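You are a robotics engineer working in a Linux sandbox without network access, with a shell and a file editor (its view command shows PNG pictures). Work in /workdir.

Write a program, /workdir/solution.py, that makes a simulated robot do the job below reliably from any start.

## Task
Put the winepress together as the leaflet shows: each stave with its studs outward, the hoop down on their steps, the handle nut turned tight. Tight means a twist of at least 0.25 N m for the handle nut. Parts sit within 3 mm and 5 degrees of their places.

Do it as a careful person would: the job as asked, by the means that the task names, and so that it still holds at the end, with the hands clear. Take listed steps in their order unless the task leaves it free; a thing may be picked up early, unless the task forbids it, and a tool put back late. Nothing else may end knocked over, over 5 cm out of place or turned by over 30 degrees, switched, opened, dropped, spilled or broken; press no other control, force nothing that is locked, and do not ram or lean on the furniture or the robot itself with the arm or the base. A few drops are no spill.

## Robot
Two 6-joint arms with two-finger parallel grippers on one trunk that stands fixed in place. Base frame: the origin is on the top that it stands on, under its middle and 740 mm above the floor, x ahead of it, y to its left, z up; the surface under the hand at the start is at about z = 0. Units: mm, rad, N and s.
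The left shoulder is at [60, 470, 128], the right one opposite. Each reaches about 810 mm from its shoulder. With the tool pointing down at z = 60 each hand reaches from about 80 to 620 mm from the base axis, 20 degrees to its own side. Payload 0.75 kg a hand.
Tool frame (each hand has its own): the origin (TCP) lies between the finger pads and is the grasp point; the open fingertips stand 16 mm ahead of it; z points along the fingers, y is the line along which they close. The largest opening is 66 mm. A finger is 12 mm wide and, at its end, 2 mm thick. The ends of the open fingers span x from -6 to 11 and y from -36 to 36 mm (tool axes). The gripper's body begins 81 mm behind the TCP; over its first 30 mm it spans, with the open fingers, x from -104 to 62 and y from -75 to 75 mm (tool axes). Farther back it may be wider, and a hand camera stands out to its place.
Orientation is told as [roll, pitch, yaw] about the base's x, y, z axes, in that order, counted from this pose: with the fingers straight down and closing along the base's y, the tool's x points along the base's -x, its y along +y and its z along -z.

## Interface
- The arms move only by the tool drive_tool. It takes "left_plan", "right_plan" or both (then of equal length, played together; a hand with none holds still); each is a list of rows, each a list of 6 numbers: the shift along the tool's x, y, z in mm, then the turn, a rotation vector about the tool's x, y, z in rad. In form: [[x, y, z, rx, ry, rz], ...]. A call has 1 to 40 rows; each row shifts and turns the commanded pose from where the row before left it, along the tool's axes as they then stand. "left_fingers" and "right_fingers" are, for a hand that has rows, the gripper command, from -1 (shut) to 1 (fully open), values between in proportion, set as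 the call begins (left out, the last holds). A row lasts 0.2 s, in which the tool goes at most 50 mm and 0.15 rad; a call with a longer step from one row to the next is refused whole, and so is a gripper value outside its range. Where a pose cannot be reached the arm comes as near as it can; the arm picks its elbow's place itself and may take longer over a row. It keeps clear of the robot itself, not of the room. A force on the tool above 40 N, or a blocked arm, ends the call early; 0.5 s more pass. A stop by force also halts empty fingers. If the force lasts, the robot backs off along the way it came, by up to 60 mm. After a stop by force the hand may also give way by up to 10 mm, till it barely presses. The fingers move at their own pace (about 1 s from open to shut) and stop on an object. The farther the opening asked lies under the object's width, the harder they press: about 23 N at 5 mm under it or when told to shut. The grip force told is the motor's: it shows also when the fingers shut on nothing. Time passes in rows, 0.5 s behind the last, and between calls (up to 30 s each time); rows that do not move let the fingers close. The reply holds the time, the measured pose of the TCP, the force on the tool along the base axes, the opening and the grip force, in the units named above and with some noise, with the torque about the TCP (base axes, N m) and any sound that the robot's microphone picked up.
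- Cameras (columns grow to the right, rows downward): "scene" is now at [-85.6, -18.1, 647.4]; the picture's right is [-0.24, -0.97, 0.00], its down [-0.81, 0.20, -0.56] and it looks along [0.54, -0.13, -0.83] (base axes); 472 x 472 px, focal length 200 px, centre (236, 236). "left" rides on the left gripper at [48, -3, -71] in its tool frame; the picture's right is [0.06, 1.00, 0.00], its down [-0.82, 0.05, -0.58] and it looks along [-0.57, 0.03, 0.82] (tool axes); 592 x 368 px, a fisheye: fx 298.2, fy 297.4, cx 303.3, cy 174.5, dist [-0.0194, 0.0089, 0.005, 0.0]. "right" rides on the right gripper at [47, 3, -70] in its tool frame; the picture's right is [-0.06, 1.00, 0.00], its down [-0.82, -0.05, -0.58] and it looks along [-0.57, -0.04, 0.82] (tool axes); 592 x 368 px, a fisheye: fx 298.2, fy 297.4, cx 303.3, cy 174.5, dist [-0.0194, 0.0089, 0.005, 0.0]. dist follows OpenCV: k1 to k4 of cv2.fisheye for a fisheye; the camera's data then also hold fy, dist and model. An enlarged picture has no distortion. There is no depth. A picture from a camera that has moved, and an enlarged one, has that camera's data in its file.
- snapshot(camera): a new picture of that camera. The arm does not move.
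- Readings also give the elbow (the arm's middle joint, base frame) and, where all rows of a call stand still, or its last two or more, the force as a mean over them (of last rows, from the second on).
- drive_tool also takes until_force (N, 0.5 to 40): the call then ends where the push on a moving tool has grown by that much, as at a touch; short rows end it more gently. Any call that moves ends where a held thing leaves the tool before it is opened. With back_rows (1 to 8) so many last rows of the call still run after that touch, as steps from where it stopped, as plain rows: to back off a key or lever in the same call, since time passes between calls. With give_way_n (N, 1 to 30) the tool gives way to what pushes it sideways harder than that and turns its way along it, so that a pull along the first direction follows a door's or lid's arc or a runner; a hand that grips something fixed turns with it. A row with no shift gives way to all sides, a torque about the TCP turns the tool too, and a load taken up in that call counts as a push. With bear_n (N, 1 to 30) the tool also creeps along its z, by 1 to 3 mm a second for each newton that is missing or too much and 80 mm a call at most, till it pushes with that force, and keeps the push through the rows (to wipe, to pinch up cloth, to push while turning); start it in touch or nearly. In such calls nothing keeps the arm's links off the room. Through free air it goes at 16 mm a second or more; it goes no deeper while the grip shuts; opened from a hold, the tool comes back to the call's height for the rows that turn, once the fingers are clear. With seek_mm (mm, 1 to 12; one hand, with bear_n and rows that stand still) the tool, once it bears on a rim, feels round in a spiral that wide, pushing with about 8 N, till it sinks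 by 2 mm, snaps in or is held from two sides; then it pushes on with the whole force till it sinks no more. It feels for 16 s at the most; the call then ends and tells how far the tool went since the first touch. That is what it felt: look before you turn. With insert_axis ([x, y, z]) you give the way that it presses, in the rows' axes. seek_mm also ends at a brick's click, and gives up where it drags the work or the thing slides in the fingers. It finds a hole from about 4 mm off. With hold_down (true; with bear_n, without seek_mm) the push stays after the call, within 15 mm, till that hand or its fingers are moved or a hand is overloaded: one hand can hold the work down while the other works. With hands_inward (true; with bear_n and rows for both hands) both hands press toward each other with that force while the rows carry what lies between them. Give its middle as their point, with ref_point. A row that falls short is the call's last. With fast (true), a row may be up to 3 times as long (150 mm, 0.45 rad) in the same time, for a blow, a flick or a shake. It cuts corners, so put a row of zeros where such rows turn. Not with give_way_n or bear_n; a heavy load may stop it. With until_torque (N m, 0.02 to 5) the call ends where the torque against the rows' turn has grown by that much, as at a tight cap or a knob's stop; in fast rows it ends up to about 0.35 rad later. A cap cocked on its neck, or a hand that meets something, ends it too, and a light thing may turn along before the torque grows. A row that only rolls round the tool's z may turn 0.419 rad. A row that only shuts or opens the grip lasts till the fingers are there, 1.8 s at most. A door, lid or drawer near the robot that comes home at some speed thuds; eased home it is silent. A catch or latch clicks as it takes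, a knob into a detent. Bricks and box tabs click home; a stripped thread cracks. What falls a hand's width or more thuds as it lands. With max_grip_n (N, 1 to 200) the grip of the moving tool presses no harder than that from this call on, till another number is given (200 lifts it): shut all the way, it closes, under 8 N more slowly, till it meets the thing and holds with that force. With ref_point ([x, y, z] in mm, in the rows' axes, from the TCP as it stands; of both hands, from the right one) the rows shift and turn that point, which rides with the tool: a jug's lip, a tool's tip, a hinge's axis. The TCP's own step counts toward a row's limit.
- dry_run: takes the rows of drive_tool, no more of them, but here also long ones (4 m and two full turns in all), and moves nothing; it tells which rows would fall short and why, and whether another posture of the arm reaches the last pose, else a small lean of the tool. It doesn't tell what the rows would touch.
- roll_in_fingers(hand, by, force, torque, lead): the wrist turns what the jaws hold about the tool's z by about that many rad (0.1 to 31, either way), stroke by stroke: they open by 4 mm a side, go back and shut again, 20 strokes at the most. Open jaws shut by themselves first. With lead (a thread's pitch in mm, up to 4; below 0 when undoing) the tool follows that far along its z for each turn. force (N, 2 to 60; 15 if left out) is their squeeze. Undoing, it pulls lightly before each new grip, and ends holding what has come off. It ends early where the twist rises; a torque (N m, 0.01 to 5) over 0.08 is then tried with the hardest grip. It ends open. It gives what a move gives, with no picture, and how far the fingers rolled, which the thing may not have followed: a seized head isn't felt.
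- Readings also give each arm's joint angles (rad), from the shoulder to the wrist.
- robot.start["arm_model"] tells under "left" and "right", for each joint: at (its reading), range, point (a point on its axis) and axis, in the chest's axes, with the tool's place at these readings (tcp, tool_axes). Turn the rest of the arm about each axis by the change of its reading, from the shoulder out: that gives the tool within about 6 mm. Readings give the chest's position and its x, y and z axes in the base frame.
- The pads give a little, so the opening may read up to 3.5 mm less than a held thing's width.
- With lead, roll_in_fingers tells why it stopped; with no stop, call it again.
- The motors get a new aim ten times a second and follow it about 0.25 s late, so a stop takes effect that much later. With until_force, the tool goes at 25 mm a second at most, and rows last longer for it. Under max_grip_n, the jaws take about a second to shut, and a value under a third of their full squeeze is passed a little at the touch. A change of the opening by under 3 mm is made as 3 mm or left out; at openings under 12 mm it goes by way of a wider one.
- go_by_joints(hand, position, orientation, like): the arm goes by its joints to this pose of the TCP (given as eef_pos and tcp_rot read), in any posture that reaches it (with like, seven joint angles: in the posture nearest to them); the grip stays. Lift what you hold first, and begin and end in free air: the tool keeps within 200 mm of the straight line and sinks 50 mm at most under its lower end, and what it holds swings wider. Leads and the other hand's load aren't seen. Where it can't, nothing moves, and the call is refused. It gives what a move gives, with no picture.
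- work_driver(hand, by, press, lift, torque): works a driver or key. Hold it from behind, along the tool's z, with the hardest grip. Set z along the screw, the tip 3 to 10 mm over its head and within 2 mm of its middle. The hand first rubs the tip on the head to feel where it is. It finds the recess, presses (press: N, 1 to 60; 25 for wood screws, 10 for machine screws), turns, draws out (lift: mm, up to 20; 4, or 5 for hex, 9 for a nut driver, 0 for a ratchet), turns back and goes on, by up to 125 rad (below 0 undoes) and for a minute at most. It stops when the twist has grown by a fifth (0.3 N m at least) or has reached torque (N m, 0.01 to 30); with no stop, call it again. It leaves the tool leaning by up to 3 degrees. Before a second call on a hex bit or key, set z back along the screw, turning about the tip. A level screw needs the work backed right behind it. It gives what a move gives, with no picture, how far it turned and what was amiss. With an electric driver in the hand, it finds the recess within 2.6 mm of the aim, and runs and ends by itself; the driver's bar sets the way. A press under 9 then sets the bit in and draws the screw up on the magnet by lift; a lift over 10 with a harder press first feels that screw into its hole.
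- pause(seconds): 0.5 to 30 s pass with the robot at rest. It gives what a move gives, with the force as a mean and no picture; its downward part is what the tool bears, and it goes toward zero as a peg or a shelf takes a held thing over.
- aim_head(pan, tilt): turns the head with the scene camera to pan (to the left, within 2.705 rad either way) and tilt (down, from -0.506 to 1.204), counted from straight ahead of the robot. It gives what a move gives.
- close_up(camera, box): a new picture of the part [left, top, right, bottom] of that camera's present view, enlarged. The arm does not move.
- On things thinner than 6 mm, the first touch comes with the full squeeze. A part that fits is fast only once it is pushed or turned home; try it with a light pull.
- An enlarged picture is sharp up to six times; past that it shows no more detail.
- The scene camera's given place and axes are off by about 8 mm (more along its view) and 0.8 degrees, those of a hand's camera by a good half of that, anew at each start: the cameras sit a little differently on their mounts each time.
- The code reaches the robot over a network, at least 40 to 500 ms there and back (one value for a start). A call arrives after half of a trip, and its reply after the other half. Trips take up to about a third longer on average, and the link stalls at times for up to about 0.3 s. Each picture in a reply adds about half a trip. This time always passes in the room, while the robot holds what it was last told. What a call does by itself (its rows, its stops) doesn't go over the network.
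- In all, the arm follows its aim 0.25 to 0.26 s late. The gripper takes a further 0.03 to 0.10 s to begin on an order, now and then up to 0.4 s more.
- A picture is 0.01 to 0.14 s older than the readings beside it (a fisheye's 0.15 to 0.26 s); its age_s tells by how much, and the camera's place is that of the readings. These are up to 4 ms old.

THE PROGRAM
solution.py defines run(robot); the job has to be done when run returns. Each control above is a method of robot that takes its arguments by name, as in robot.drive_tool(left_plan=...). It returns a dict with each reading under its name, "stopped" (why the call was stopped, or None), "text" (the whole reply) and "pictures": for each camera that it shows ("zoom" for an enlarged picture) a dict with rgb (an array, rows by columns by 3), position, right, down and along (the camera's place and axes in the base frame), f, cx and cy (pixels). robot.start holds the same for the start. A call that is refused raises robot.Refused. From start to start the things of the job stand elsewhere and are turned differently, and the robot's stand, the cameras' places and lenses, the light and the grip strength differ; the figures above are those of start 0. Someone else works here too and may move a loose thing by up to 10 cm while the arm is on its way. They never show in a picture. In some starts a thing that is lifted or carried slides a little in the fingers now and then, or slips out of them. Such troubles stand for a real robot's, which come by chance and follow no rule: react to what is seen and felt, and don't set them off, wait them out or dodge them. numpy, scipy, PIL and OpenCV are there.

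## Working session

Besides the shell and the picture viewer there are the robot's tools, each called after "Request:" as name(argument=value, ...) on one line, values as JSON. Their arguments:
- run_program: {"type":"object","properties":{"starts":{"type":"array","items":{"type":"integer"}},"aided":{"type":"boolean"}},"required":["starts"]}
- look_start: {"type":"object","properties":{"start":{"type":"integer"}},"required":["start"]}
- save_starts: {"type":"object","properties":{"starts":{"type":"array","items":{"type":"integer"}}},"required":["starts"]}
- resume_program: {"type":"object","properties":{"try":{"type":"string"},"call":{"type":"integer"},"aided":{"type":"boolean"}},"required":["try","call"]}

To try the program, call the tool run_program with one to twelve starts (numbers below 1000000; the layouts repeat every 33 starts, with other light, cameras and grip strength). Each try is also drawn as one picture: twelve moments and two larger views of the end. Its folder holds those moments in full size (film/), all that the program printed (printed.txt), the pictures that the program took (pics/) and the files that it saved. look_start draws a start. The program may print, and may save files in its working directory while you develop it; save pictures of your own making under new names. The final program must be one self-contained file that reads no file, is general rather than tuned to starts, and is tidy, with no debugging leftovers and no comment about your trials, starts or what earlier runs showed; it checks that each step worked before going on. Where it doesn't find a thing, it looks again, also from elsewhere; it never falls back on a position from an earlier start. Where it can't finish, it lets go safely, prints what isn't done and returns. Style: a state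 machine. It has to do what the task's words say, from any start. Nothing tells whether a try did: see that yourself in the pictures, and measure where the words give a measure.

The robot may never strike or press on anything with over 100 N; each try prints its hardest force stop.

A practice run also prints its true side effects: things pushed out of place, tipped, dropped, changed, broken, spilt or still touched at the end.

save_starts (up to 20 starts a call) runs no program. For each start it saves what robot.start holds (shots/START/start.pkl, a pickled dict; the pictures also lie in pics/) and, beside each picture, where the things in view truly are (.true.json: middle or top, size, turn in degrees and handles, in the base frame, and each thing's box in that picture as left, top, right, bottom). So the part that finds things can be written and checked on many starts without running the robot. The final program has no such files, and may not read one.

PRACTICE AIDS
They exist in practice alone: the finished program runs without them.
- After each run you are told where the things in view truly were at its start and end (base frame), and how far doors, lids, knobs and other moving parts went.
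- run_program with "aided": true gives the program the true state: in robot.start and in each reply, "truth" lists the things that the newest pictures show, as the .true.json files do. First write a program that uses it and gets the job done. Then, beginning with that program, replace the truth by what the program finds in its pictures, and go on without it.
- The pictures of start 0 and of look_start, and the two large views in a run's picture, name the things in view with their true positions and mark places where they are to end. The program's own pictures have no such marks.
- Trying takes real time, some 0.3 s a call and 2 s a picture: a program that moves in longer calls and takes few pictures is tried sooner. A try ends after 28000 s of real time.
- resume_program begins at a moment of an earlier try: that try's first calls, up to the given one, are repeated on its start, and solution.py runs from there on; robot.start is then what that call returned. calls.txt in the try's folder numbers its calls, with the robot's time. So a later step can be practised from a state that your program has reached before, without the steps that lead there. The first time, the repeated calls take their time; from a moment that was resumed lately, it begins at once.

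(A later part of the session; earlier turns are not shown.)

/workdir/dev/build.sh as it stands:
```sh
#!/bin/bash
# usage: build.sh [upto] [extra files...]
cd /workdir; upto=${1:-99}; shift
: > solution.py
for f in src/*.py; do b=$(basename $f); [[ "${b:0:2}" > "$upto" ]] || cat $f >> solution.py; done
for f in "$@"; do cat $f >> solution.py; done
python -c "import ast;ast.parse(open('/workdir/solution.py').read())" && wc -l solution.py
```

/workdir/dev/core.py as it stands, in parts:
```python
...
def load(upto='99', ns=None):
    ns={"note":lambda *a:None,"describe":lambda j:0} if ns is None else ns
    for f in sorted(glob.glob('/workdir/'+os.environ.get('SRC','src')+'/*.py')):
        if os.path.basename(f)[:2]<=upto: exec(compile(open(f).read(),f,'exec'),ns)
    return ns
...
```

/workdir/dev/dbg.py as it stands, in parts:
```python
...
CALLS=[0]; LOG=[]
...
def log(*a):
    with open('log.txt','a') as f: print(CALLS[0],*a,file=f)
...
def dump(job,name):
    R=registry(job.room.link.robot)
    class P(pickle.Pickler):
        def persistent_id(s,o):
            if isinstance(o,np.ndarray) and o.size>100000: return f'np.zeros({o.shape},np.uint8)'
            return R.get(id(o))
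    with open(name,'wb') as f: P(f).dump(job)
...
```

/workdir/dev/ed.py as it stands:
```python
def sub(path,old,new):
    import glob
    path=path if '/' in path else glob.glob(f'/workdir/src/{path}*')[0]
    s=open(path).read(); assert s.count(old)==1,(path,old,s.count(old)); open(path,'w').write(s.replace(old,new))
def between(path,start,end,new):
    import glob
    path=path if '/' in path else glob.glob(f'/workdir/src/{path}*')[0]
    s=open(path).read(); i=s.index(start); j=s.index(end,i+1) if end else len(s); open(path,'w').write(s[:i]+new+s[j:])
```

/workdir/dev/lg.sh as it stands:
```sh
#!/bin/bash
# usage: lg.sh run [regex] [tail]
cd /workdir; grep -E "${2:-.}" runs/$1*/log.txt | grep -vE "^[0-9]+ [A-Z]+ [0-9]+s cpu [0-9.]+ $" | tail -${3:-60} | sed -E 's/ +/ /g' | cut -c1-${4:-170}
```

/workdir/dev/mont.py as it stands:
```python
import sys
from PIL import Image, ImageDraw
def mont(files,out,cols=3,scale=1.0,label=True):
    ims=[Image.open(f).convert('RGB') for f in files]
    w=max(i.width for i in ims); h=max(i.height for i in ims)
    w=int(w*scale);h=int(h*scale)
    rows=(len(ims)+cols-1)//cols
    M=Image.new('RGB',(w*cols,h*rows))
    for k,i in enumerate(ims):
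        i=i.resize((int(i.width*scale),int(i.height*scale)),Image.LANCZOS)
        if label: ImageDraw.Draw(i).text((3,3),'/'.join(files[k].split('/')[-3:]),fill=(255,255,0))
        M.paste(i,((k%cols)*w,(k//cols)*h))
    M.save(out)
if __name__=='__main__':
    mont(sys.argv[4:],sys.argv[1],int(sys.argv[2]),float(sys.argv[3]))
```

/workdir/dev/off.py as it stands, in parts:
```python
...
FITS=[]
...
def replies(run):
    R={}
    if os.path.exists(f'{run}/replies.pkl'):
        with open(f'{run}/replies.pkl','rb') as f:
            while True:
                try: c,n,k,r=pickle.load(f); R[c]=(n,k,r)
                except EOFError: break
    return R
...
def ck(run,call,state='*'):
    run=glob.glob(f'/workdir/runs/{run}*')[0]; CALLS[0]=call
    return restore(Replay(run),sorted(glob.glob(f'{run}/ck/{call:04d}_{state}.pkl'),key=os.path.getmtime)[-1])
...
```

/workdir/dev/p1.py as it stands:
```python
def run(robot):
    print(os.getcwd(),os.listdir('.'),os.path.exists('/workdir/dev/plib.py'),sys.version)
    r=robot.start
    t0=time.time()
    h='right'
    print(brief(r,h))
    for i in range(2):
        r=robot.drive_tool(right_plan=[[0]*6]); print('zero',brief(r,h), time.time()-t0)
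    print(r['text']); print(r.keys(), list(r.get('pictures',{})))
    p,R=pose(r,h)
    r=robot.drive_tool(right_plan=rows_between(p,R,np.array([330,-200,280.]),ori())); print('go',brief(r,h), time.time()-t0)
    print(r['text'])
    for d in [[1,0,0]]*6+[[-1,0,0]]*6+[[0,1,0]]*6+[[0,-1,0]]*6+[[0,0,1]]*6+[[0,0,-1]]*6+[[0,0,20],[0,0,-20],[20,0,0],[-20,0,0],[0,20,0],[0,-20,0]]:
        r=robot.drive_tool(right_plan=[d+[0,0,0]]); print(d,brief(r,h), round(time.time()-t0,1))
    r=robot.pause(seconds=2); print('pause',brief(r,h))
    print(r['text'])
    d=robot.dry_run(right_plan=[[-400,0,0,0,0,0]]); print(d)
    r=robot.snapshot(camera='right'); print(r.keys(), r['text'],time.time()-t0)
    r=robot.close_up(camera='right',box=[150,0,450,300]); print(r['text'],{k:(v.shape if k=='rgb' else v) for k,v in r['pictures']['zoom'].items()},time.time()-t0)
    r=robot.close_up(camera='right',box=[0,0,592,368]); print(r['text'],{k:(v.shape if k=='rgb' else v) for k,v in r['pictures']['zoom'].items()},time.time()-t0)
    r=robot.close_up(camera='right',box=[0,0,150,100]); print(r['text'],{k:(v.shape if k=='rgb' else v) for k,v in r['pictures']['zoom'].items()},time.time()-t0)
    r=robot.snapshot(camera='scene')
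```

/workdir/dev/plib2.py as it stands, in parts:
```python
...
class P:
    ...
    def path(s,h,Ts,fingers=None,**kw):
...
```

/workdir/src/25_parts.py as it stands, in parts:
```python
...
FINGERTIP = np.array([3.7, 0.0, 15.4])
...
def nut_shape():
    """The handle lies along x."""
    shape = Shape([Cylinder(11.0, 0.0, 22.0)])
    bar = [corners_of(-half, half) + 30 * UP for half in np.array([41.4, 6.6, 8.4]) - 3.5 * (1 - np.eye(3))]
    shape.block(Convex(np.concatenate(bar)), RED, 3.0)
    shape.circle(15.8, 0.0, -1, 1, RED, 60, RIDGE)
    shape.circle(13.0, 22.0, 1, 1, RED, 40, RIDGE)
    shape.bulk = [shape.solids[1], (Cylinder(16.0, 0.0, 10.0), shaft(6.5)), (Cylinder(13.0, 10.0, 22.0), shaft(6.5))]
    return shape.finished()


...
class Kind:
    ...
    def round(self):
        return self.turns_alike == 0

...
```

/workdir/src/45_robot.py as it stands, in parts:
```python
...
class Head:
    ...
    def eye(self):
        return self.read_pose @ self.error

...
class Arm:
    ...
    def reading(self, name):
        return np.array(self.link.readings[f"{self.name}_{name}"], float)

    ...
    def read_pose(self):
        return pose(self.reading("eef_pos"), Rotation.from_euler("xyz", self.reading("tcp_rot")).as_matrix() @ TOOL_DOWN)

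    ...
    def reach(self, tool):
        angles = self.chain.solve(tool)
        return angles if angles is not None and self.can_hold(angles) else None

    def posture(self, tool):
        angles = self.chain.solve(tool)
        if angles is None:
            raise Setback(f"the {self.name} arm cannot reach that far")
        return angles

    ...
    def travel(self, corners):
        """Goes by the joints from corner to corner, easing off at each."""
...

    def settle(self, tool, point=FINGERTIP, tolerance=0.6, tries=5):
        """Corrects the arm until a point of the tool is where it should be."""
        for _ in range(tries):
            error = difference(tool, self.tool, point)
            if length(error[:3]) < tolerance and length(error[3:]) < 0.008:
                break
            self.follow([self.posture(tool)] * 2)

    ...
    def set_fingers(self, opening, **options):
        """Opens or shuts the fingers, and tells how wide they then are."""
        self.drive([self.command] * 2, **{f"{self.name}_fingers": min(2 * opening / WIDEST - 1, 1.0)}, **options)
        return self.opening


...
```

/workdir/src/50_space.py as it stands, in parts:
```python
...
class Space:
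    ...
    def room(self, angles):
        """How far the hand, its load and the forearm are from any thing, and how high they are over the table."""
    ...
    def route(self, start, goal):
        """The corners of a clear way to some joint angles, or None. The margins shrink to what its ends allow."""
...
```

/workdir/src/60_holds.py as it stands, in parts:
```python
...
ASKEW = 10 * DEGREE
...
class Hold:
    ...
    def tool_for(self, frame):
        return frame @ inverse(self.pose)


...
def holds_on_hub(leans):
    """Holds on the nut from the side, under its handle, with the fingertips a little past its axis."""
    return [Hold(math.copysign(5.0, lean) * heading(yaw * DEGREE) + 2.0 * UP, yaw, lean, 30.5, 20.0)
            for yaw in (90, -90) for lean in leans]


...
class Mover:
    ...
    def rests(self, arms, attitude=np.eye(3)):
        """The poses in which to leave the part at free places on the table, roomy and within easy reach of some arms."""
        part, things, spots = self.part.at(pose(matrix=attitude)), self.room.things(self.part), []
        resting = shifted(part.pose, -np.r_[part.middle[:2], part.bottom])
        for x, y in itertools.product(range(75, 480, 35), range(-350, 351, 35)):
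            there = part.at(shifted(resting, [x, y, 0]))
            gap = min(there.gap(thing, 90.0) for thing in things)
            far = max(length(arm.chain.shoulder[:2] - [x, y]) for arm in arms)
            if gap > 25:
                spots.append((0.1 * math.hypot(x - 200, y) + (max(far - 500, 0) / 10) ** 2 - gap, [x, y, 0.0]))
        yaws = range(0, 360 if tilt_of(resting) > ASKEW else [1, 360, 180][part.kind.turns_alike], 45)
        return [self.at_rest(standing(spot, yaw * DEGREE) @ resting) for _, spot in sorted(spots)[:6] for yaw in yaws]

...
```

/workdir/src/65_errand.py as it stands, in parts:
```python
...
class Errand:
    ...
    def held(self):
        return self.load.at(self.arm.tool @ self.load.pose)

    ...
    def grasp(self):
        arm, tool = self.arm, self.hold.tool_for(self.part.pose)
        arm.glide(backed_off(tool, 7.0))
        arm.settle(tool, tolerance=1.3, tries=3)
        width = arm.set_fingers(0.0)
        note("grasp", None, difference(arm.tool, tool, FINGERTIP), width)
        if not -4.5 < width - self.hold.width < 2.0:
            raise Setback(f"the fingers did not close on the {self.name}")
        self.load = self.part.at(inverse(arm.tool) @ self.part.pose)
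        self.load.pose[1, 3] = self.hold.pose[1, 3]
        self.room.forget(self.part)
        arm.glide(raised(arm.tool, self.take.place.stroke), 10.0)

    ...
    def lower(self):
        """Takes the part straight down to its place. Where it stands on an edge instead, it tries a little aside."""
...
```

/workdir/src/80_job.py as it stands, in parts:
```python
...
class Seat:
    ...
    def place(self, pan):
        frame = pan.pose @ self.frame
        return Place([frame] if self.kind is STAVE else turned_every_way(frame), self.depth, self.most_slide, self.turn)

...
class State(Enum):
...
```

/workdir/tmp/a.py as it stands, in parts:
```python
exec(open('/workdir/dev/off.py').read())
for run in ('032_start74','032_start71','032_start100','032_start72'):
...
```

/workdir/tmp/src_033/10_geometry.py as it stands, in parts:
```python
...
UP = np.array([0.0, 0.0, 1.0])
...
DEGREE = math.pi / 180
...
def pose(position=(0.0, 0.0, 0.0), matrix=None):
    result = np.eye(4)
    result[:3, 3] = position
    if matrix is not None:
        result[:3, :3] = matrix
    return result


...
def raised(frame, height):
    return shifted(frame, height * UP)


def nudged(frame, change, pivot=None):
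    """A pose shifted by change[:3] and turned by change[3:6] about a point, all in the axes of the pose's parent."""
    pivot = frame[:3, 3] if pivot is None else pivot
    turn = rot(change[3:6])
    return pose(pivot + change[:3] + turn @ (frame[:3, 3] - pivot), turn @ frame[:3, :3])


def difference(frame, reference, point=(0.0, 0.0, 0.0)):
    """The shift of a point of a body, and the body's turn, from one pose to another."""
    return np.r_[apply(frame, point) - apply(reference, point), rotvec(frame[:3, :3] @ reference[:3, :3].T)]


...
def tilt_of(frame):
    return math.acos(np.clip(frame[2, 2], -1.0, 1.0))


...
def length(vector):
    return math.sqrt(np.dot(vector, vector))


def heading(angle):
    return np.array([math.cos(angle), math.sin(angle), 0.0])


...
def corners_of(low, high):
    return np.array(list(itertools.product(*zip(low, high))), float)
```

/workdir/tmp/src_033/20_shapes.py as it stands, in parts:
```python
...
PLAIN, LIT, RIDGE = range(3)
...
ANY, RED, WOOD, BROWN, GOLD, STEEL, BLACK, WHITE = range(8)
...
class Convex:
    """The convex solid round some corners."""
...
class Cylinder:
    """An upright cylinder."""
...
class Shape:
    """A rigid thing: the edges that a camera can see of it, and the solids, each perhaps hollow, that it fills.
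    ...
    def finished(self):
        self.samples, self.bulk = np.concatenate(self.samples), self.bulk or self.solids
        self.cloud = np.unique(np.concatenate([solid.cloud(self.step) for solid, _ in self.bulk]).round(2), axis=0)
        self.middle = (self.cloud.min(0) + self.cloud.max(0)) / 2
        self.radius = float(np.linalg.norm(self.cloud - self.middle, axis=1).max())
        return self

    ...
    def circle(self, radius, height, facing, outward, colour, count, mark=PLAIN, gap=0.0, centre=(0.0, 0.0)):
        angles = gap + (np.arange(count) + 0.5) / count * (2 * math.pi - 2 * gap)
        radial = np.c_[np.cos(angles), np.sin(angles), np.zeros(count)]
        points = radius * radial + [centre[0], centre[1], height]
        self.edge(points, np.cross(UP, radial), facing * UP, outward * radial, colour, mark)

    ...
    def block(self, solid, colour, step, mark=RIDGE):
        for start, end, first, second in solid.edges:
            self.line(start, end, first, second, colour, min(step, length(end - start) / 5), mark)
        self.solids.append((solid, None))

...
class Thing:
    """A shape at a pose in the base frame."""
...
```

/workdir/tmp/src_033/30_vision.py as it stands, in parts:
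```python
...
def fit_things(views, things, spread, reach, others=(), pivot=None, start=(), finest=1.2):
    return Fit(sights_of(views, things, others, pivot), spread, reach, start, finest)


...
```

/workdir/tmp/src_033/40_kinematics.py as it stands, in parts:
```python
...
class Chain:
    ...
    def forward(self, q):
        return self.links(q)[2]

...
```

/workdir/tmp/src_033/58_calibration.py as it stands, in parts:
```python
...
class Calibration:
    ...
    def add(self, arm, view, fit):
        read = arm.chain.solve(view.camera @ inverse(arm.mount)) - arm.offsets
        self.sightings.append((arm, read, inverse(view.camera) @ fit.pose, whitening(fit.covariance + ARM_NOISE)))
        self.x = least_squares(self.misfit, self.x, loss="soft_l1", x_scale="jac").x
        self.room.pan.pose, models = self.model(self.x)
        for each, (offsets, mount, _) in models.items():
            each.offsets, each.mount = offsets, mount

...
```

```bash
cd /workdir; R=runs/037_start83; python dev/mont.py tmp/m.png 3 0.66 $R/n0782_seen.jpg $R/n0790_held.jpg $R/n0807_seen.jpg $R/n0846_seen.jpg $R/n0853_held.jpg $R/n0857_held.jpg; cat > tmp/t.py <<'EOF'
exec(open('/workdir/dev/off.py').read())
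R=replies('/workdir/runs/037_start83')
for c in list(range(806,815))+list(range(846,851)):
    n,k,r=R[c]
    if 'right_eef_pos' in r: print(c,n,len(k.get('right_plan',[])),np.array(r['right_eef_pos']),np.degrees(r['right_tcp_rot']),np.array(r['right_contact_force']),r['right_opening'])
EOF
python tmp/t.py
```

```text
806 pause 0 [ 113.6 -112.5   55.8] [ 0.2 36.3 93.5] [ -1.5 -13.6   0.4] 50.5
808 drive_tool 4 [ 115.8 -111.8   55.9] [-0.2 36.4 92.5] [ -1.6 -13.7   0. ] 50.5
809 drive_tool 6 [ 114.1 -132.4   25.3] [-0.4 36.  92.5] [ 1.5 14.9 -4.1] 50.5
810 drive_tool 2 [ 113.9 -136.6   25.5] [-0.6 34.9 92.4] [ 0.9 15.4  4.2] 50.8
811 drive_tool 2 [ 114.  -137.5   25.1] [-0.3 35.3 92.7] [-0.9 -1.5 22.5] 50.8
812 drive_tool 2 [ 114.1 -137.3   24.9] [-0.2 35.4 92.9] [-2.1 -4.8 32. ] 50.8
813 drive_tool 2 [ 116.6 -137.8   24.6] [-0.3 35.8 92.7] [1.8 2.5 1. ] 45.1
814 drive_tool 2 [ 115.9 -137.5   24.5] [-0.2 35.7 92.7] [ 0.2  2.3 -3.1] 45.4
847 drive_tool 4 [ 115.5 -117.7   55.5] [ 0.1 35.2 92.6] [-1.8 -8.4  0.7] 50.0
848 drive_tool 6 [ 113.9 -140.    24.2] [ 0.5 35.8 93.1] [ 1.1 15.6 -5.3] 50.0
849 drive_tool 2 [ 113.7 -143.8   20.4] [ 0.2 35.4 92.6] [ 0.1 14.6 -3.1] 50.0
850 drive_tool 2 [ 114.1 -144.3   20.2] [ 0.2 35.4 92.6] [0.4 9.7 0.2] 31.6
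```

View /workdir/tmp/m.png

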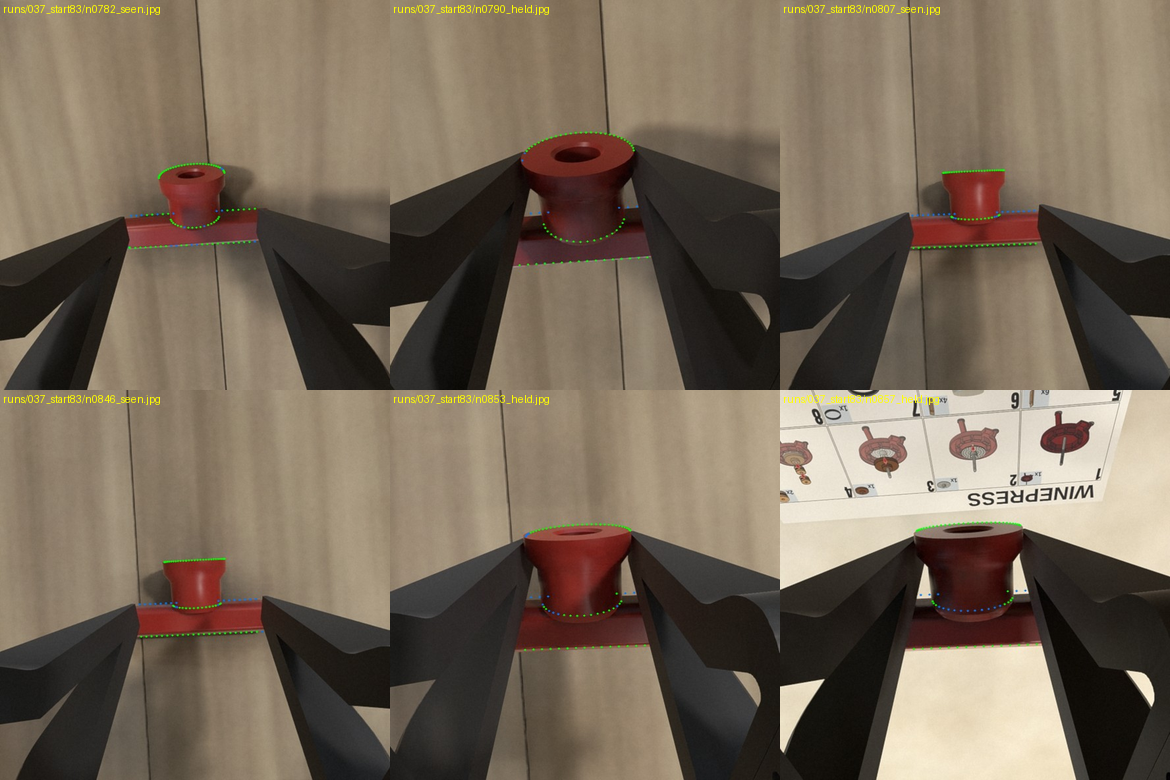

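```bash
cd /workdir; cat > tmp/t.py <<'EOF'
exec(open('/workdir/dev/off.py').read())
def note(tag,fit,d=None,*more):
    if fit is not None: FITS.append(fit)
for run,call,st in [('037_start83',778,'APPROACH'),('037_start83',803,'APPROACH'),('037_start83',788,'CARRY'),('037_start83',851,'CARRY'),('037_start83',823,'TRACE')]+[(os.path.basename(r),None,'APPROACH') for r in sorted(glob.glob('/workdir/runs/033*'))[:5]]:
    if call is None: call=int(os.path.basename(sorted(glob.glob(f'/workdir/runs/{run}/ck/*APPROACH*'))[-1])[:4])
    fs=glob.glob(f'/workdir/runs/{run}/ck/*_{st}.pkl'); call=min((int(os.path.basename(f)[:4]) for f in fs),key=lambda c:abs(c-call))
    job=ck(run,call,st)
    try: getattr(job,st.lower())()
    except (AssertionError,KeyError) as e: pass
print([round(f.merit,2) for f in FITS])
def mk(lo,hi,w,ch,l,rt,zt):
    shape = Shape([Cylinder(11.0, 0.0, 22.0)])
    bar = [corners_of(-half, half) + (lo+hi)/2 * UP for half in np.array([l, w, (hi-lo)/2]) - ch * (1 - np.eye(3))]
    shape.block(Convex(np.concatenate(bar)), RED, 3.0)
    shape.circle(15.8, 0.0, -1, 1, RED, 60, RIDGE)
    shape.circle(rt, zt, 1, 1, RED, 40, RIDGE)
    return shape.finished()
def score(p):
    sh=mk(*p); out=[]
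    for f in FITS:
        views=[s.view for s in f.sights]; others=f.sights[0].others
        out.append(fit_things(views,[Thing(sh,f.pose)],(2,2,1.,.02,.02,.03),3.0,others).merit)
    return np.array(out)
p=[21.6,38.4,6.6,3.5,41.4,13.,22.]; best=score(p); print(best.round(2)*100,best.mean())
for step in (1.0,0.5):
  for it in range(2):
    for i in range(len(p)):
        for s in (step,-step):
            q=list(p); q[i]+=s; sc=score(q)
            if sc.mean()>best.mean()+0.002: p,best=q,sc; break
  print(np.array(p),best.round(2)*100,best.mean())
EOF
python tmp/t.py
```

```text
[np.float64(0.55), np.float64(0.46), np.float64(0.6), np.float64(0.49), np.float64(0.73), np.float64(0.52), np.float64(0.83), np.float64(0.83), np.float64(0.55), np.float64(0.63)]
[59. 47. 61. 49. 73. 57. 84. 82. 63. 68.] 0.6427186758488329
[22.6 37.4  6.6  3.5 41.4 13.  22. ] [71. 68. 63. 55. 78. 58. 81. 83. 57. 66.] 0.6809564421755541
[22.1 37.4  6.6  3.5 41.4 13.  22. ] [76. 67. 64. 56. 79. 56. 81. 83. 58. 64.] 0.6843107294746857
```

```bash
cd /workdir; cat > tmp/e.py <<'EOF'
exec(open('/workdir/dev/ed.py').read())
sub('25','np.array([41.4, 6.6, 8.4])','np.array([41.4, 6.6, 7.8])')
sub('60','math.copysign(5.0, lean) * heading(yaw * DEGREE) + 2.0 * UP, yaw, lean, 30.5','math.copysign(3.5, lean) * heading(yaw * DEGREE), yaw, lean, 31.6')
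sub('45','''        """Corrects the arm until a point of the tool is where it should be."""
        for _ in range(tries):
            error = difference(tool, self.tool, point)
            if length(error[:3]) < tolerance and length(error[3:]) < 0.008:
                break
''','''        """Corrects the arm until the fingertips are where they should be, or meet something."""
        for _ in range(3):
            error = difference(tool, self.tool, FINGERTIP)
            if length(error[:3]) < 1.3 and length(error[3:]) < 0.008 or length(self.reading("contact_force")) > 21.0:
                break
''')
sub('45','def settle(self, tool, point=FINGERTIP, tolerance=0.6, tries=5):','def settle(self, tool):')
sub('65','arm.settle(tool, tolerance=1.3, tries=3)','arm.settle(tool)')
sub('60','''        yaws = range(0, 360 if tilt_of(resting) > ASKEW else [1, 360, 180][part.kind.turns_alike], 45)
''','''        alike = 1 if tilt_of(resting) > ASKEW else part.kind.turns_alike
        yaws = range(0, 360 // alike, 45) if alike else [0]
''')
EOF
python tmp/e.py; grep -n "settle" src/*.py; cat > tmp/t.py <<'EOF'
exec(open('/workdir/dev/off.py').read())
# force readings just before the fingers close, over all grasps
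F=[]
for run in sorted(glob.glob('/workdir/runs/03[23]*')):
    R=replies(run)
    for f in glob.glob(run+'/ck/*_GRASP.pkl'):
        c=int(os.path.basename(f)[:4]); n,k,r=R[c+1]; side='left' if 'left_plan' in k else 'right'
        F.append(length(np.array(r[side+'_contact_force'])))
print(len(F),np.percentile(F,[50,90,95,99,100]))
EOF
python tmp/t.py
```

```text
src/45_robot.py:231:    def settle(self, tool):
src/65_errand.py:92:        arm.settle(tool)
390 [ 5.6 13.5 16.9 19.7 22.2]
```

```bash
cd /workdir; sed -i 's/self.reading("contact_force")) > 21.0/self.reading("contact_force")) > 23.0/' src/45_robot.py; cat > tmp/drop2.py <<'EOF'


def drop(job, rng):
    e=job.errand; arm=e.arm; room=job.room
    above = e.tool_for(raised(e.leave.frame, e.leave.place.stroke))
    space=room.space(arm, e.hold.width, e.load)
    corners=space.route(arm.angles, arm.posture(above))
    if corners:
        keep=arm.follow; rows=int(rng.integers(1,22))
        def part(path,**o):
            n=1
            while n<min(rows,len(path)) and length((arm.chain.forward(path[n])@e.load.pose)[:2,3]-room.pan.pose[:2,3])>175: n+=1
            keep(path[:n],**o)
        arm.follow=part; arm.travel(corners); del arm.follow
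    t=nudged(arm.tool,np.r_[0,0,0,rng.normal(size=2)*0.08,0],e.held.middle); q=arm.reach(t)
    if q is not None and (space.room(q)>3).all(): arm.travel([q])
    log('DROP',e.name,e.held.pose[:3,3],'from',e.take.frame[:3,3])
    arm.set_fingers(arm.opening+6); arm.set_fingers(0.0)
def drive_job(job):
    done=set(); rng=np.random.default_rng(int(abs(job.room.arms[0].read_pose[0,3])*10))
    while job.state is not State.DONE and job.state is not State.TURN:
        dump(job,f'ck/{CALLS[0]:04d}_{job.state.name}.pkl'); t=time.process_time(); st=job.state; n=job.setbacks
        if st is State.CARRY and len(job.seats) not in done:
            done.add(len(job.seats)); drop(job,rng)
        job.step(); log(st.name,f"{job.room.link.readings['clock']:.0f}s cpu {time.process_time()-t:.1f}",'SETBACK' if job.setbacks>n else '')
        if job.setbacks>=4: break
    dump(job,f'ck/{CALLS[0]:04d}_{job.state.name}.pkl'); print('seats left',len(job.seats),'calls',CALLS[0])
EOF
dev/build.sh 99 dev/dbg.py tmp/drop2.py
```

```text
2560 solution.py
```

Request:
run_program(starts=[88,89,90,91])

```text
start 88: the program crashed; ended at 564 s after 352 calls; force stops 0; side effects: none; picture: runs/038_start88/film.png
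truly, at the start (base frame, mm): press pan middle [329.0, -36.0, 100.0], turned -81.0 degrees; stave middle [428.0, 320.0, 62.0], turned -95.0 degrees; stave middle [423.0, 273.0, 62.0], turned -95.0 degrees; stave middle [419.0, 225.0, 62.0], turned -95.0 degrees; stave middle [414.0, 177.0, 62.0], turned -95.0 degrees; stave middle [410.0, 129.0, 62.0], turned -95.0 degrees; stave middle [378.0, 325.0, 62.0], turned -95.0 degrees; stave middle [373.0, 277.0, 62.0], turned -95.0 degrees; stave middle [369.0, 229.0, 62.0], turned -95.0 degrees; stave middle [365.0, 182.0, 62.0], turned -95.0 degrees; stave middle [360.0, 134.0, 62.0], turned -95.0 degrees; hoop middle [418.0, -440.0, 9.0], turned 78.0 degrees; drain disc middle [378.0, -260.0, 11.0], turned -110.0 degrees; pressing plate middle [208.0, -366.0, 15.0], turned 3.0 degrees; spacer block middle [187.0, -218.0, 15.0], turned 0.0 degrees; spacer block middle [266.0, -515.0, 15.0], turned 178.0 degrees
truly, at the end (base frame, mm): 
carry: the drain disc has slipped out of the fingers
carry: the pressing plate has slipped out of the fingers
approach: the pressing plate is not where it was
carry: the spacer block has slipped out of the fingers
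Traceback (most recent call last):
  File "solution.py", line 2533, in run
    drive_job(begin(robot))
    ~~~~~~~~~^^^^^^^^^^^^^^
  File "solution.py", line 2557, in drive_job
    done.add(len(job.seats)); drop(job,rng)
                              ~~~~^^^^^^^^^
  File "solution.py", line 2547, in drop
    arm.follow=part; arm.travel(corners); del arm.follow
                     ~~~~~~~~~~^^^^^^^^^
  File "solution.py", line 1204, in travel
    self.follow(path)
    ~~~~~~~~~~~^^^^^^
  File "solution.py", line 2546, in part
    keep(path[:n],**o)
    ~~~~^^^^^^^^^^^^^^
  File "solution.py", line 1190, in follow
    raise Setback(f"the {self.name} arm was stopped: {stopped}")
<run_path>.Setback: the right arm was stopped: stopped in row 7 (right hand): the held thing left the tool; the commanded pose is now the measured one

start 89: the program ran to its end; ended at 734 s after 475 calls; force stops 0; side effects: none; picture: runs/038_start89/film.png
truly, at the start (base frame, mm): press pan middle [168.0, 57.0, 100.0], turned 176.0 degrees; stave middle [369.0, 382.0, 62.0], turned -90.0 degrees; stave middle [369.0, 334.0, 62.0], turned -90.0 degrees; stave middle [369.0, 286.0, 62.0], turned -90.0 degrees; stave middle [368.0, 238.0, 62.0], turned -90.0 degrees; stave middle [368.0, 190.0, 62.0], turned -90.0 degrees; stave middle [319.0, 382.0, 62.0], turned -90.0 degrees; stave middle [319.0, 334.0, 62.0], turned -90.0 degrees; stave middle [319.0, 286.0, 62.0], turned -90.0 degrees; stave middle [318.0, 238.0, 62.0], turned -90.0 degrees; stave middle [318.0, 190.0, 62.0], turned -90.0 degrees; hoop middle [322.0, -167.0, 9.0], turned -88.0 degrees; drain disc middle [160.0, -135.0, 11.0], turned -90.0 degrees; pressing plate middle [16.0, -194.0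, 15.0], turned 48.0 degrees; spacer block middle [266.0, -299.0, 15.0], turned -1.0 degrees; spacer block middle [342.0, -352.0, 15.0], turned -139.0 degrees
truly, at the end (base frame, mm): press pan middle [168.0, 57.0, 100.0], turned 176.0 degrees; stave middle [459.0, 349.0, 6.0], turned -107.0 degrees; stave middle [369.0, 334.0, 62.0], turned -90.0 degrees; stave middle [369.0, 286.0, 62.0], turned -90.0 degrees; stave middle [368.0, 238.0, 62.0], turned -90.0 degrees; stave middle [368.0, 190.0, 62.0], turned -90.0 degrees; stave middle [319.0, 382.0, 62.0], turned -90.0 degrees; stave middle [319.0, 334.0, 62.0], turned -90.0 degrees; stave middle [319.0, 286.0, 62.0], turned -90.0 degrees; stave middle [318.0, 238.0, 62.0], turned -90.0 degrees; stave middle [318.0, 190.0, 62.0], turned -90.0 degrees; hoop middle [322.0, -167.0, 9.0], turned -88.0 degrees; drain disc middle [167.0, 50.0, 73.0], turned -159.0 degrees; pressing plate middle [167.0, 50.0, 99.0], turned 72.0 degrees; spacer block middle [167.0, 51.0, 159.0], turned -105.0 degrees; spacer block middle [167.0, 51.0, 129.0], turned -19.0 degrees
carry: the drain disc has slipped out of the fingers
approach: the pressing plate is not where it was
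carry: the pressing plate has slipped out of the fingers
carry: the spacer block has slipped out of the fingers
carry: the spacer block has slipped out of the fingers
carry: the stave has slipped out of the fingers
choose: no arm can take the stave to its place
choose: no arm can take the stave to its place
choose: no arm can take the stave to its place
seats left 13 calls 475

start 90: the program ran to its end; ended at 1268 s after 820 calls; force stops 0; side effects: none; picture: runs/038_start90/film.png
truly, at the start (base frame, mm): press pan middle [324.0, 14.0, 100.0], turned -92.0 degrees; stave middle [451.0, 402.0, 62.0], turned -89.0 degrees; stave middle [451.0, 354.0, 62.0], turned -89.0 degrees; stave middle [452.0, 306.0, 62.0], turned -89.0 degrees; stave middle [453.0, 258.0, 62.0], turned -89.0 degrees; stave middle [454.0, 210.0, 62.0], turned -89.0 degrees; stave middle [401.0, 402.0, 62.0], turned -89.0 degrees; stave middle [401.0, 354.0, 62.0], turned -89.0 degrees; stave middle [402.0, 306.0, 62.0], turned -89.0 degrees; stave middle [403.0, 258.0, 62.0], turned -89.0 degrees; stave middle [404.0, 210.0, 62.0], turned -89.0 degrees; hoop middle [459.0, -236.0, 9.0], turned -70.0 degrees; drain disc middle [118.0, -103.0, 11.0], turned 156.0 degrees; pressing plate middle [210.0, -274.0, 15.0], turned -93.0 degrees; spacer block middle [243.0, -389.0, 15.0], turned -65.0 degrees; spacer block middle [612.0, -314.0, 15.0], turned 47.0 degrees
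truly, at the end (base frame, mm): press pan middle [324.0, 14.0, 100.0], turned -92.0 degrees; stave middle [150.0, 75.0, 6.0], turned -27.0 degrees; stave middle [444.0, 291.0, 74.0], turned -78.0 degrees; stave middle [461.0, 307.0, 62.0], turned -89.0 degrees; stave middle [453.0, 258.0, 62.0], turned -89.0 degrees; stave middle [454.0, 210.0, 62.0], turned -89.0 degrees; stave middle [390.0, -8.0, 118.0], turned 70.0 degrees; stave middle [392.0, 31.0, 118.0], turned 106.0 degrees; stave middle [402.0, 306.0, 62.0], turned -89.0 degrees; stave middle [403.0, 258.0, 62.0], turned -89.0 degrees; stave middle [404.0, 210.0, 62.0], turned -89.0 degrees; hoop middle [459.0, -236.0, 9.0], turned -70.0 degrees; drain disc middle [330.0, 13.0, 73.0], turned -142.0 degrees; pressing plate middle [331.0, 14.0, 99.0], turned 87.0 degrees; spacer block middle [331.0, 14.0, 159.0], turned 159.0 degrees; spacer block middle [330.0, 14.0, 129.0], turned -27.0 degrees
carry: the drain disc has slipped out of the fingers
grasp: the left arm was stopped: stopped in row 7 (left hand): the held thing left the tool; the commanded pose is now the measured one
carry: the pressing plate has slipped out of the fingers
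carry: the spacer block has slipped out of the fingers
carry: the spacer block has slipped out of the fingers
carry: the stave has slipped out of the fingers
approach: the stave is not where it was
carry: the stave has slipped out of the fingers
approach: the stave is not where it was
approach: the stave is not where it was
approach: the stave is not where it was
approach: the stave is not where it was
seats left 11 calls 820

start 91: the program ran to its end; ended at 788 s after 440 calls; force stops 0; side effects: none; picture: runs/038_start91/film.png
truly, at the start (base frame, mm): press pan middle [335.0, 165.0, 100.0], turned -89.0 degrees; stave middle [315.0, 567.0, 62.0], turned -68.0 degrees; stave middle [332.0, 523.0, 62.0], turned -68.0 degrees; stave middle [350.0, 478.0, 62.0], turned -68.0 degrees; stave middle [367.0, 433.0, 62.0], turned -68.0 degrees; stave middle [385.0, 389.0, 62.0], turned -68.0 degrees; stave middle [268.0, 549.0, 62.0], turned -68.0 degrees; stave middle [286.0, 504.0, 62.0], turned -68.0 degrees; stave middle [303.0, 460.0, 62.0], turned -68.0 degrees; stave middle [321.0, 415.0, 62.0], turned -68.0 degrees; stave middle [338.0, 370.0, 62.0], turned -68.0 degrees; hoop middle [414.0, -59.0, 9.0], turned -98.0 degrees; drain disc middle [210.0, -73.0, 11.0], turned -115.0 degrees; pressing plate middle [179.0, -257.0, 15.0], turned -40.0 degrees; spacer block middle [461.0, -303.0, 15.0], turned -113.0 degrees; spacer block middle [512.0, -216.0, 15.0], turned 154.0 degrees
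truly, at the end (base frame, mm): press pan middle [335.0, 165.0, 100.0], turned -89.0 degrees; stave middle [360.0, 502.0, 36.0], turned -159.0 degrees; stave middle [332.0, 523.0, 62.0], turned -67.0 degrees; stave middle [350.0, 478.0, 62.0], turned -68.0 degrees; stave middle [367.0, 433.0, 62.0], turned -68.0 degrees; stave middle [385.0, 389.0, 62.0], turned -68.0 degrees; stave middle [268.0, 549.0, 62.0], turned -68.0 degrees; stave middle [286.0, 504.0, 62.0], turned -68.0 degrees; stave middle [303.0, 460.0, 62.0], turned -68.0 degrees; stave middle [321.0, 415.0, 62.0], turned -68.0 degrees; stave middle [338.0, 370.0, 62.0], turned -68.0 degrees; hoop middle [414.0, -59.0, 9.0], turned -98.0 degrees; drain disc middle [341.0, 166.0, 73.0], turned -85.0 degrees; pressing plate middle [342.0, 165.0, 99.0], turned -2.0 degrees; spacer block middle [342.0, 165.0, 159.0], turned 112.0 degrees; spacer block middle [342.0, 165.0, 129.0], turned -139.0 degrees
carry: the drain disc has slipped out of the fingers
carry: the pressing plate has slipped out of the fingers
carry: the spacer block has slipped out of the fingers
carry: the spacer block has slipped out of the fingers
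carry: the stave has slipped out of the fingers
choose: no arm can take the stave to its place
choose: no arm can take the stave to its place
choose: no arm can take the stave to its place
seats left 13 calls 440
```

```bash
cd /workdir; for s in 89 90 91; do echo == $s; dev/lg.sh 038_start$s 'DROP|find.*stave|tumbled|plan stave|SETBACK|seen|TEXT' 3000 110 | awk '/DROP stave/{f=1} f' | grep -v "CHOOSE" | cut -c1-100 | head -42; done
```

```text
== 89
423 DROP stave [379. 374.8 90.8] from [364.7 382.1 6. ]
425 CARRY 669s cpu 0.7 SETBACK
451 tumbled 2.91 [454.1 350.5 14. ]
451 tumbled 2.23 [484.1 344.5 8. ]
451 tumbled 2.13 [424.1 356.5 20. ]
451 find 0.26/395 [363.5 379.3 65.6] stave 0.18 174
451 find 0.81/534 [456.5 349.2 10.1] stave 0.73 89
== 90
463 DROP stave [442.8 405.8 168.1] from [449.8 402.2 6. ]
464 TEXT drive_tool None left joints allow a turn about the tool's z of: [4.712, -1.222] | heard: th
465 CARRY 707s cpu 0.4 SETBACK
468 TEXT drive_tool None left hand out of reach, approached as far as the arm can: row 4 (row 4: joi
491 tumbled 2.86 [517.9 430.3 20. ]
491 tumbled 2.54 [487.9 424.3 32. ]
491 tumbled 2.09 [541.9 448.3 8. ]
491 find 0.20/409 [460.4 412.4 50. ] stave 0.14 4
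491 find 0.69/573 [515.3 429.1 19.3] stave 0.65 101
505 seen 0.88/77 [ -5.3 -2. 2. 166.7 56.3 -37.9] 0.8
510 seen 0.87/79 [ 0.5 0.4 -0.4 -0.6 0.7 0. ] 0.79
536 seen 0.38/177 [ 0.3 1. -3.1 -84.4 -156.6 19.3] 0.34
536 APPROACH 829s cpu 0.7 SETBACK
560 tumbled 2.87 [152.6 79.2 20. ]
560 tumbled 2.52 [134.6 55.2 14. ]
560 tumbled 2.04 [164.6 103.2 2. ]
560 find 0.60/472 [149.8 74.3 1.6] stave 0.54 87
560 find 0.50/477 [138.9 55.4 6.5] stave 0.44 89
560 find 0.34/475 [153.6 84.7 6.2] stave 0.3 91
560 find 0.20/181 [152. 95.7 56. ] stave 0.11 0
560 find 0.00/0 [-21.8 236.8 56. ] stave 0.0 0
560 find 0.00/0 [-11.5 -64.6 56. ] stave 0.0 0
560 find 0.15/179 [168.9 91.9 56. ] stave 0.1 0
560 find 0.22/180 [129.4 46.5 56. ] stave 0.1 0
570 find 0.17/219 [120.9 50.8 56. ] stave 0.14 0
571 find 0.19/219 [135.5 81.3 56. ] stave 0.15 0
572 find 0.16/218 [ 651. -415.2 56. ] stave 0.08 0
573 find 0.20/191 [576.8 440.5 56. ] stave 0.07 0
574 find 0.19/178 [ 692.8 -513. 56. ] stave 0.09 0
579 seen 0.73/83 [-0.2 -0.4 2.8 -0.2 -0. 0. ] 0.53
606 seen 0.72/116 [ 0.1 -0.2 1.3 -0.1 -0.5 -0.1] 0.54
615 DROP stave [437.5 285.4 168.9] from [450.3 353.9 6. ]
616 TEXT drive_tool None left joints allow a turn about the tool's z of: [4.363, -1.571] | heard: th
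617 CARRY 956s cpu 0.4 SETBACK
641 tumbled 0.64 [462.7 281.3 86. ]
641 tumbled 0.44 [462.7 287.3 116. ]
641 tumbled 0.37 [480.7 317.3 104. ]
641 find 0.42/272 [464.8 280.8 74.1] stave 0.32 160
641 find 0.26/467 [474.4 315.8 101.2] stave 0.18 69
641 find 0.31/359 [472.6 318.4 100.6] stave 0.27 109
641 find 0.00/0 [223.4 148.8 56. ] stave 0.0 0
641 find 0.00/0 [240.2 179.2 56. ] stave 0.0 0
== 91
389 DROP stave [322.4 561.7 146.2] from [312.6 565.5 6. ]
390 TEXT drive_tool None left joints allow a turn about the tool's z of: [4.363, -1.571] | heard: th
391 CARRY 717s cpu 0.3 SETBACK
416 tumbled 1.61 [358.6 502.2 50. ]
416 tumbled 1.51 [340.6 526.2 44. ]
416 tumbled 1.29 [370.6 484.2 26. ]
416 find 0.27/354 [316.3 557.1 55.9] stave 0.2 179
416 find 0.79/318 [356.1 500.5 37.7] stave 0.65 89
```

```bash
cd /workdir; python dev/mont.py tmp/m.png 4 0.5 runs/038_start89/n0451_find++++.jpg runs/038_start91/n0416_find+++.jpg runs/038_start91/n0416_find++++.jpg runs/038_start91/n0416_find+++++.jpg runs/038_start90/n0491_find++++.jpg runs/038_start90/n0505_seen.jpg runs/038_start90/n0536_seen.jpg runs/038_start90/n0560_find.jpg runs/038_start90/n0560_find+.jpg runs/038_start90/n0641_find.jpg runs/038_start90/n0641_find+.jpg runs/038_start90/n0641_find++.jpg; dev/lg.sh 038_start90 . 3000 130 | awk '$1>=465 && $1<=537' | grep -v -E "tumbled|hover"; grep -h "^468" runs/038_start90/log.txt | cut -c1-400
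```

```text
465 CARRY 707s cpu 0.4 SETBACK
468 TEXT drive_tool None left hand out of reach, approached as far as the arm can: row 4 (row 4: joint 5 at its end (1 is at the s
474 facing [65.4 50. ]
474 rack 0.71/1603 [426.2 305.8 0.3] 0.6537539654816219
491 find 0.20/409 [460.4 412.4 50. ] stave 0.14 4
491 find 0.69/573 [515.3 429.1 19.3] stave 0.65 101
496 find 0.27/98 [ 716.8 -447.4 5. ] thrust washer 0.22 0
497 find 0.31/99 [ 649.3 -498. 5. ] thrust washer 0.21 0
498 find 0.28/99 [ 703.5 -518.4 5. ] thrust washer 0.16 0
499 find 0.16/99 [712.4 547.2 5. ] thrust washer 0.14 0
500 find 0.19/99 [704.3 496.8 5. ] thrust washer 0.14 0
501 plan stave left [463. 412. 30.] cost 29/30 slide 0 lean 90 -> [120.6 20.8 28.8]
505 facing [78.4 80.4]
505 seen 0.88/77 [ -5.3 -2. 2. 166.7 56.3 -37.9] 0.8
506 plan stave left [458. 410. 34.] cost 29/30 slide 0 lean 90 -> [120.9 21.1 26.9]
510 facing [79.7 76.1]
510 seen 0.87/79 [ 0.5 0.4 -0.4 -0.6 0.7 0. ] 0.79
516 grasp [ 1.9 0.7 1.3 0.4 -0.3 0.2] 27.0
519 held 0.78/64 [ 1.1 0.4 0.3 0.1 0.1 -0.4] [0. 0. 0.] [64]
522 held 0.79/64 [ 0.3 -0. -0.1 -0. -0. -0. ] [0. 0. 0.] [64]
525 push [-0.1 -0.4 -0.4 0. 0.2 -0.1] -1.5 [-0.4 -3.3 7.7]
531 check 0.68/230 [-0.9 3.7 -7.3 1.9 -5.9 -1.8] [ 0.8 -1.3 0.5]
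532 plan stave left [120. 25. 20.] cost 16/13 slide 0 lean -45 -> [145. 35. 0.]
536 facing [27.1 33. ]
536 seen 0.38/177 [ 0.3 1. -3.1 -84.4 -156.6 19.3] 0.34
536 APPROACH 829s cpu 0.7 SETBACK
468   TEXT drive_tool None left hand out of reach, approached as far as the arm can: row 4 (row 4: joint 5 at its end (1 is at the shoulder); short by 8.0 mm and 0.0 rad) | left joints allow a turn about the tool's z of: [4.712, -1.222]
```

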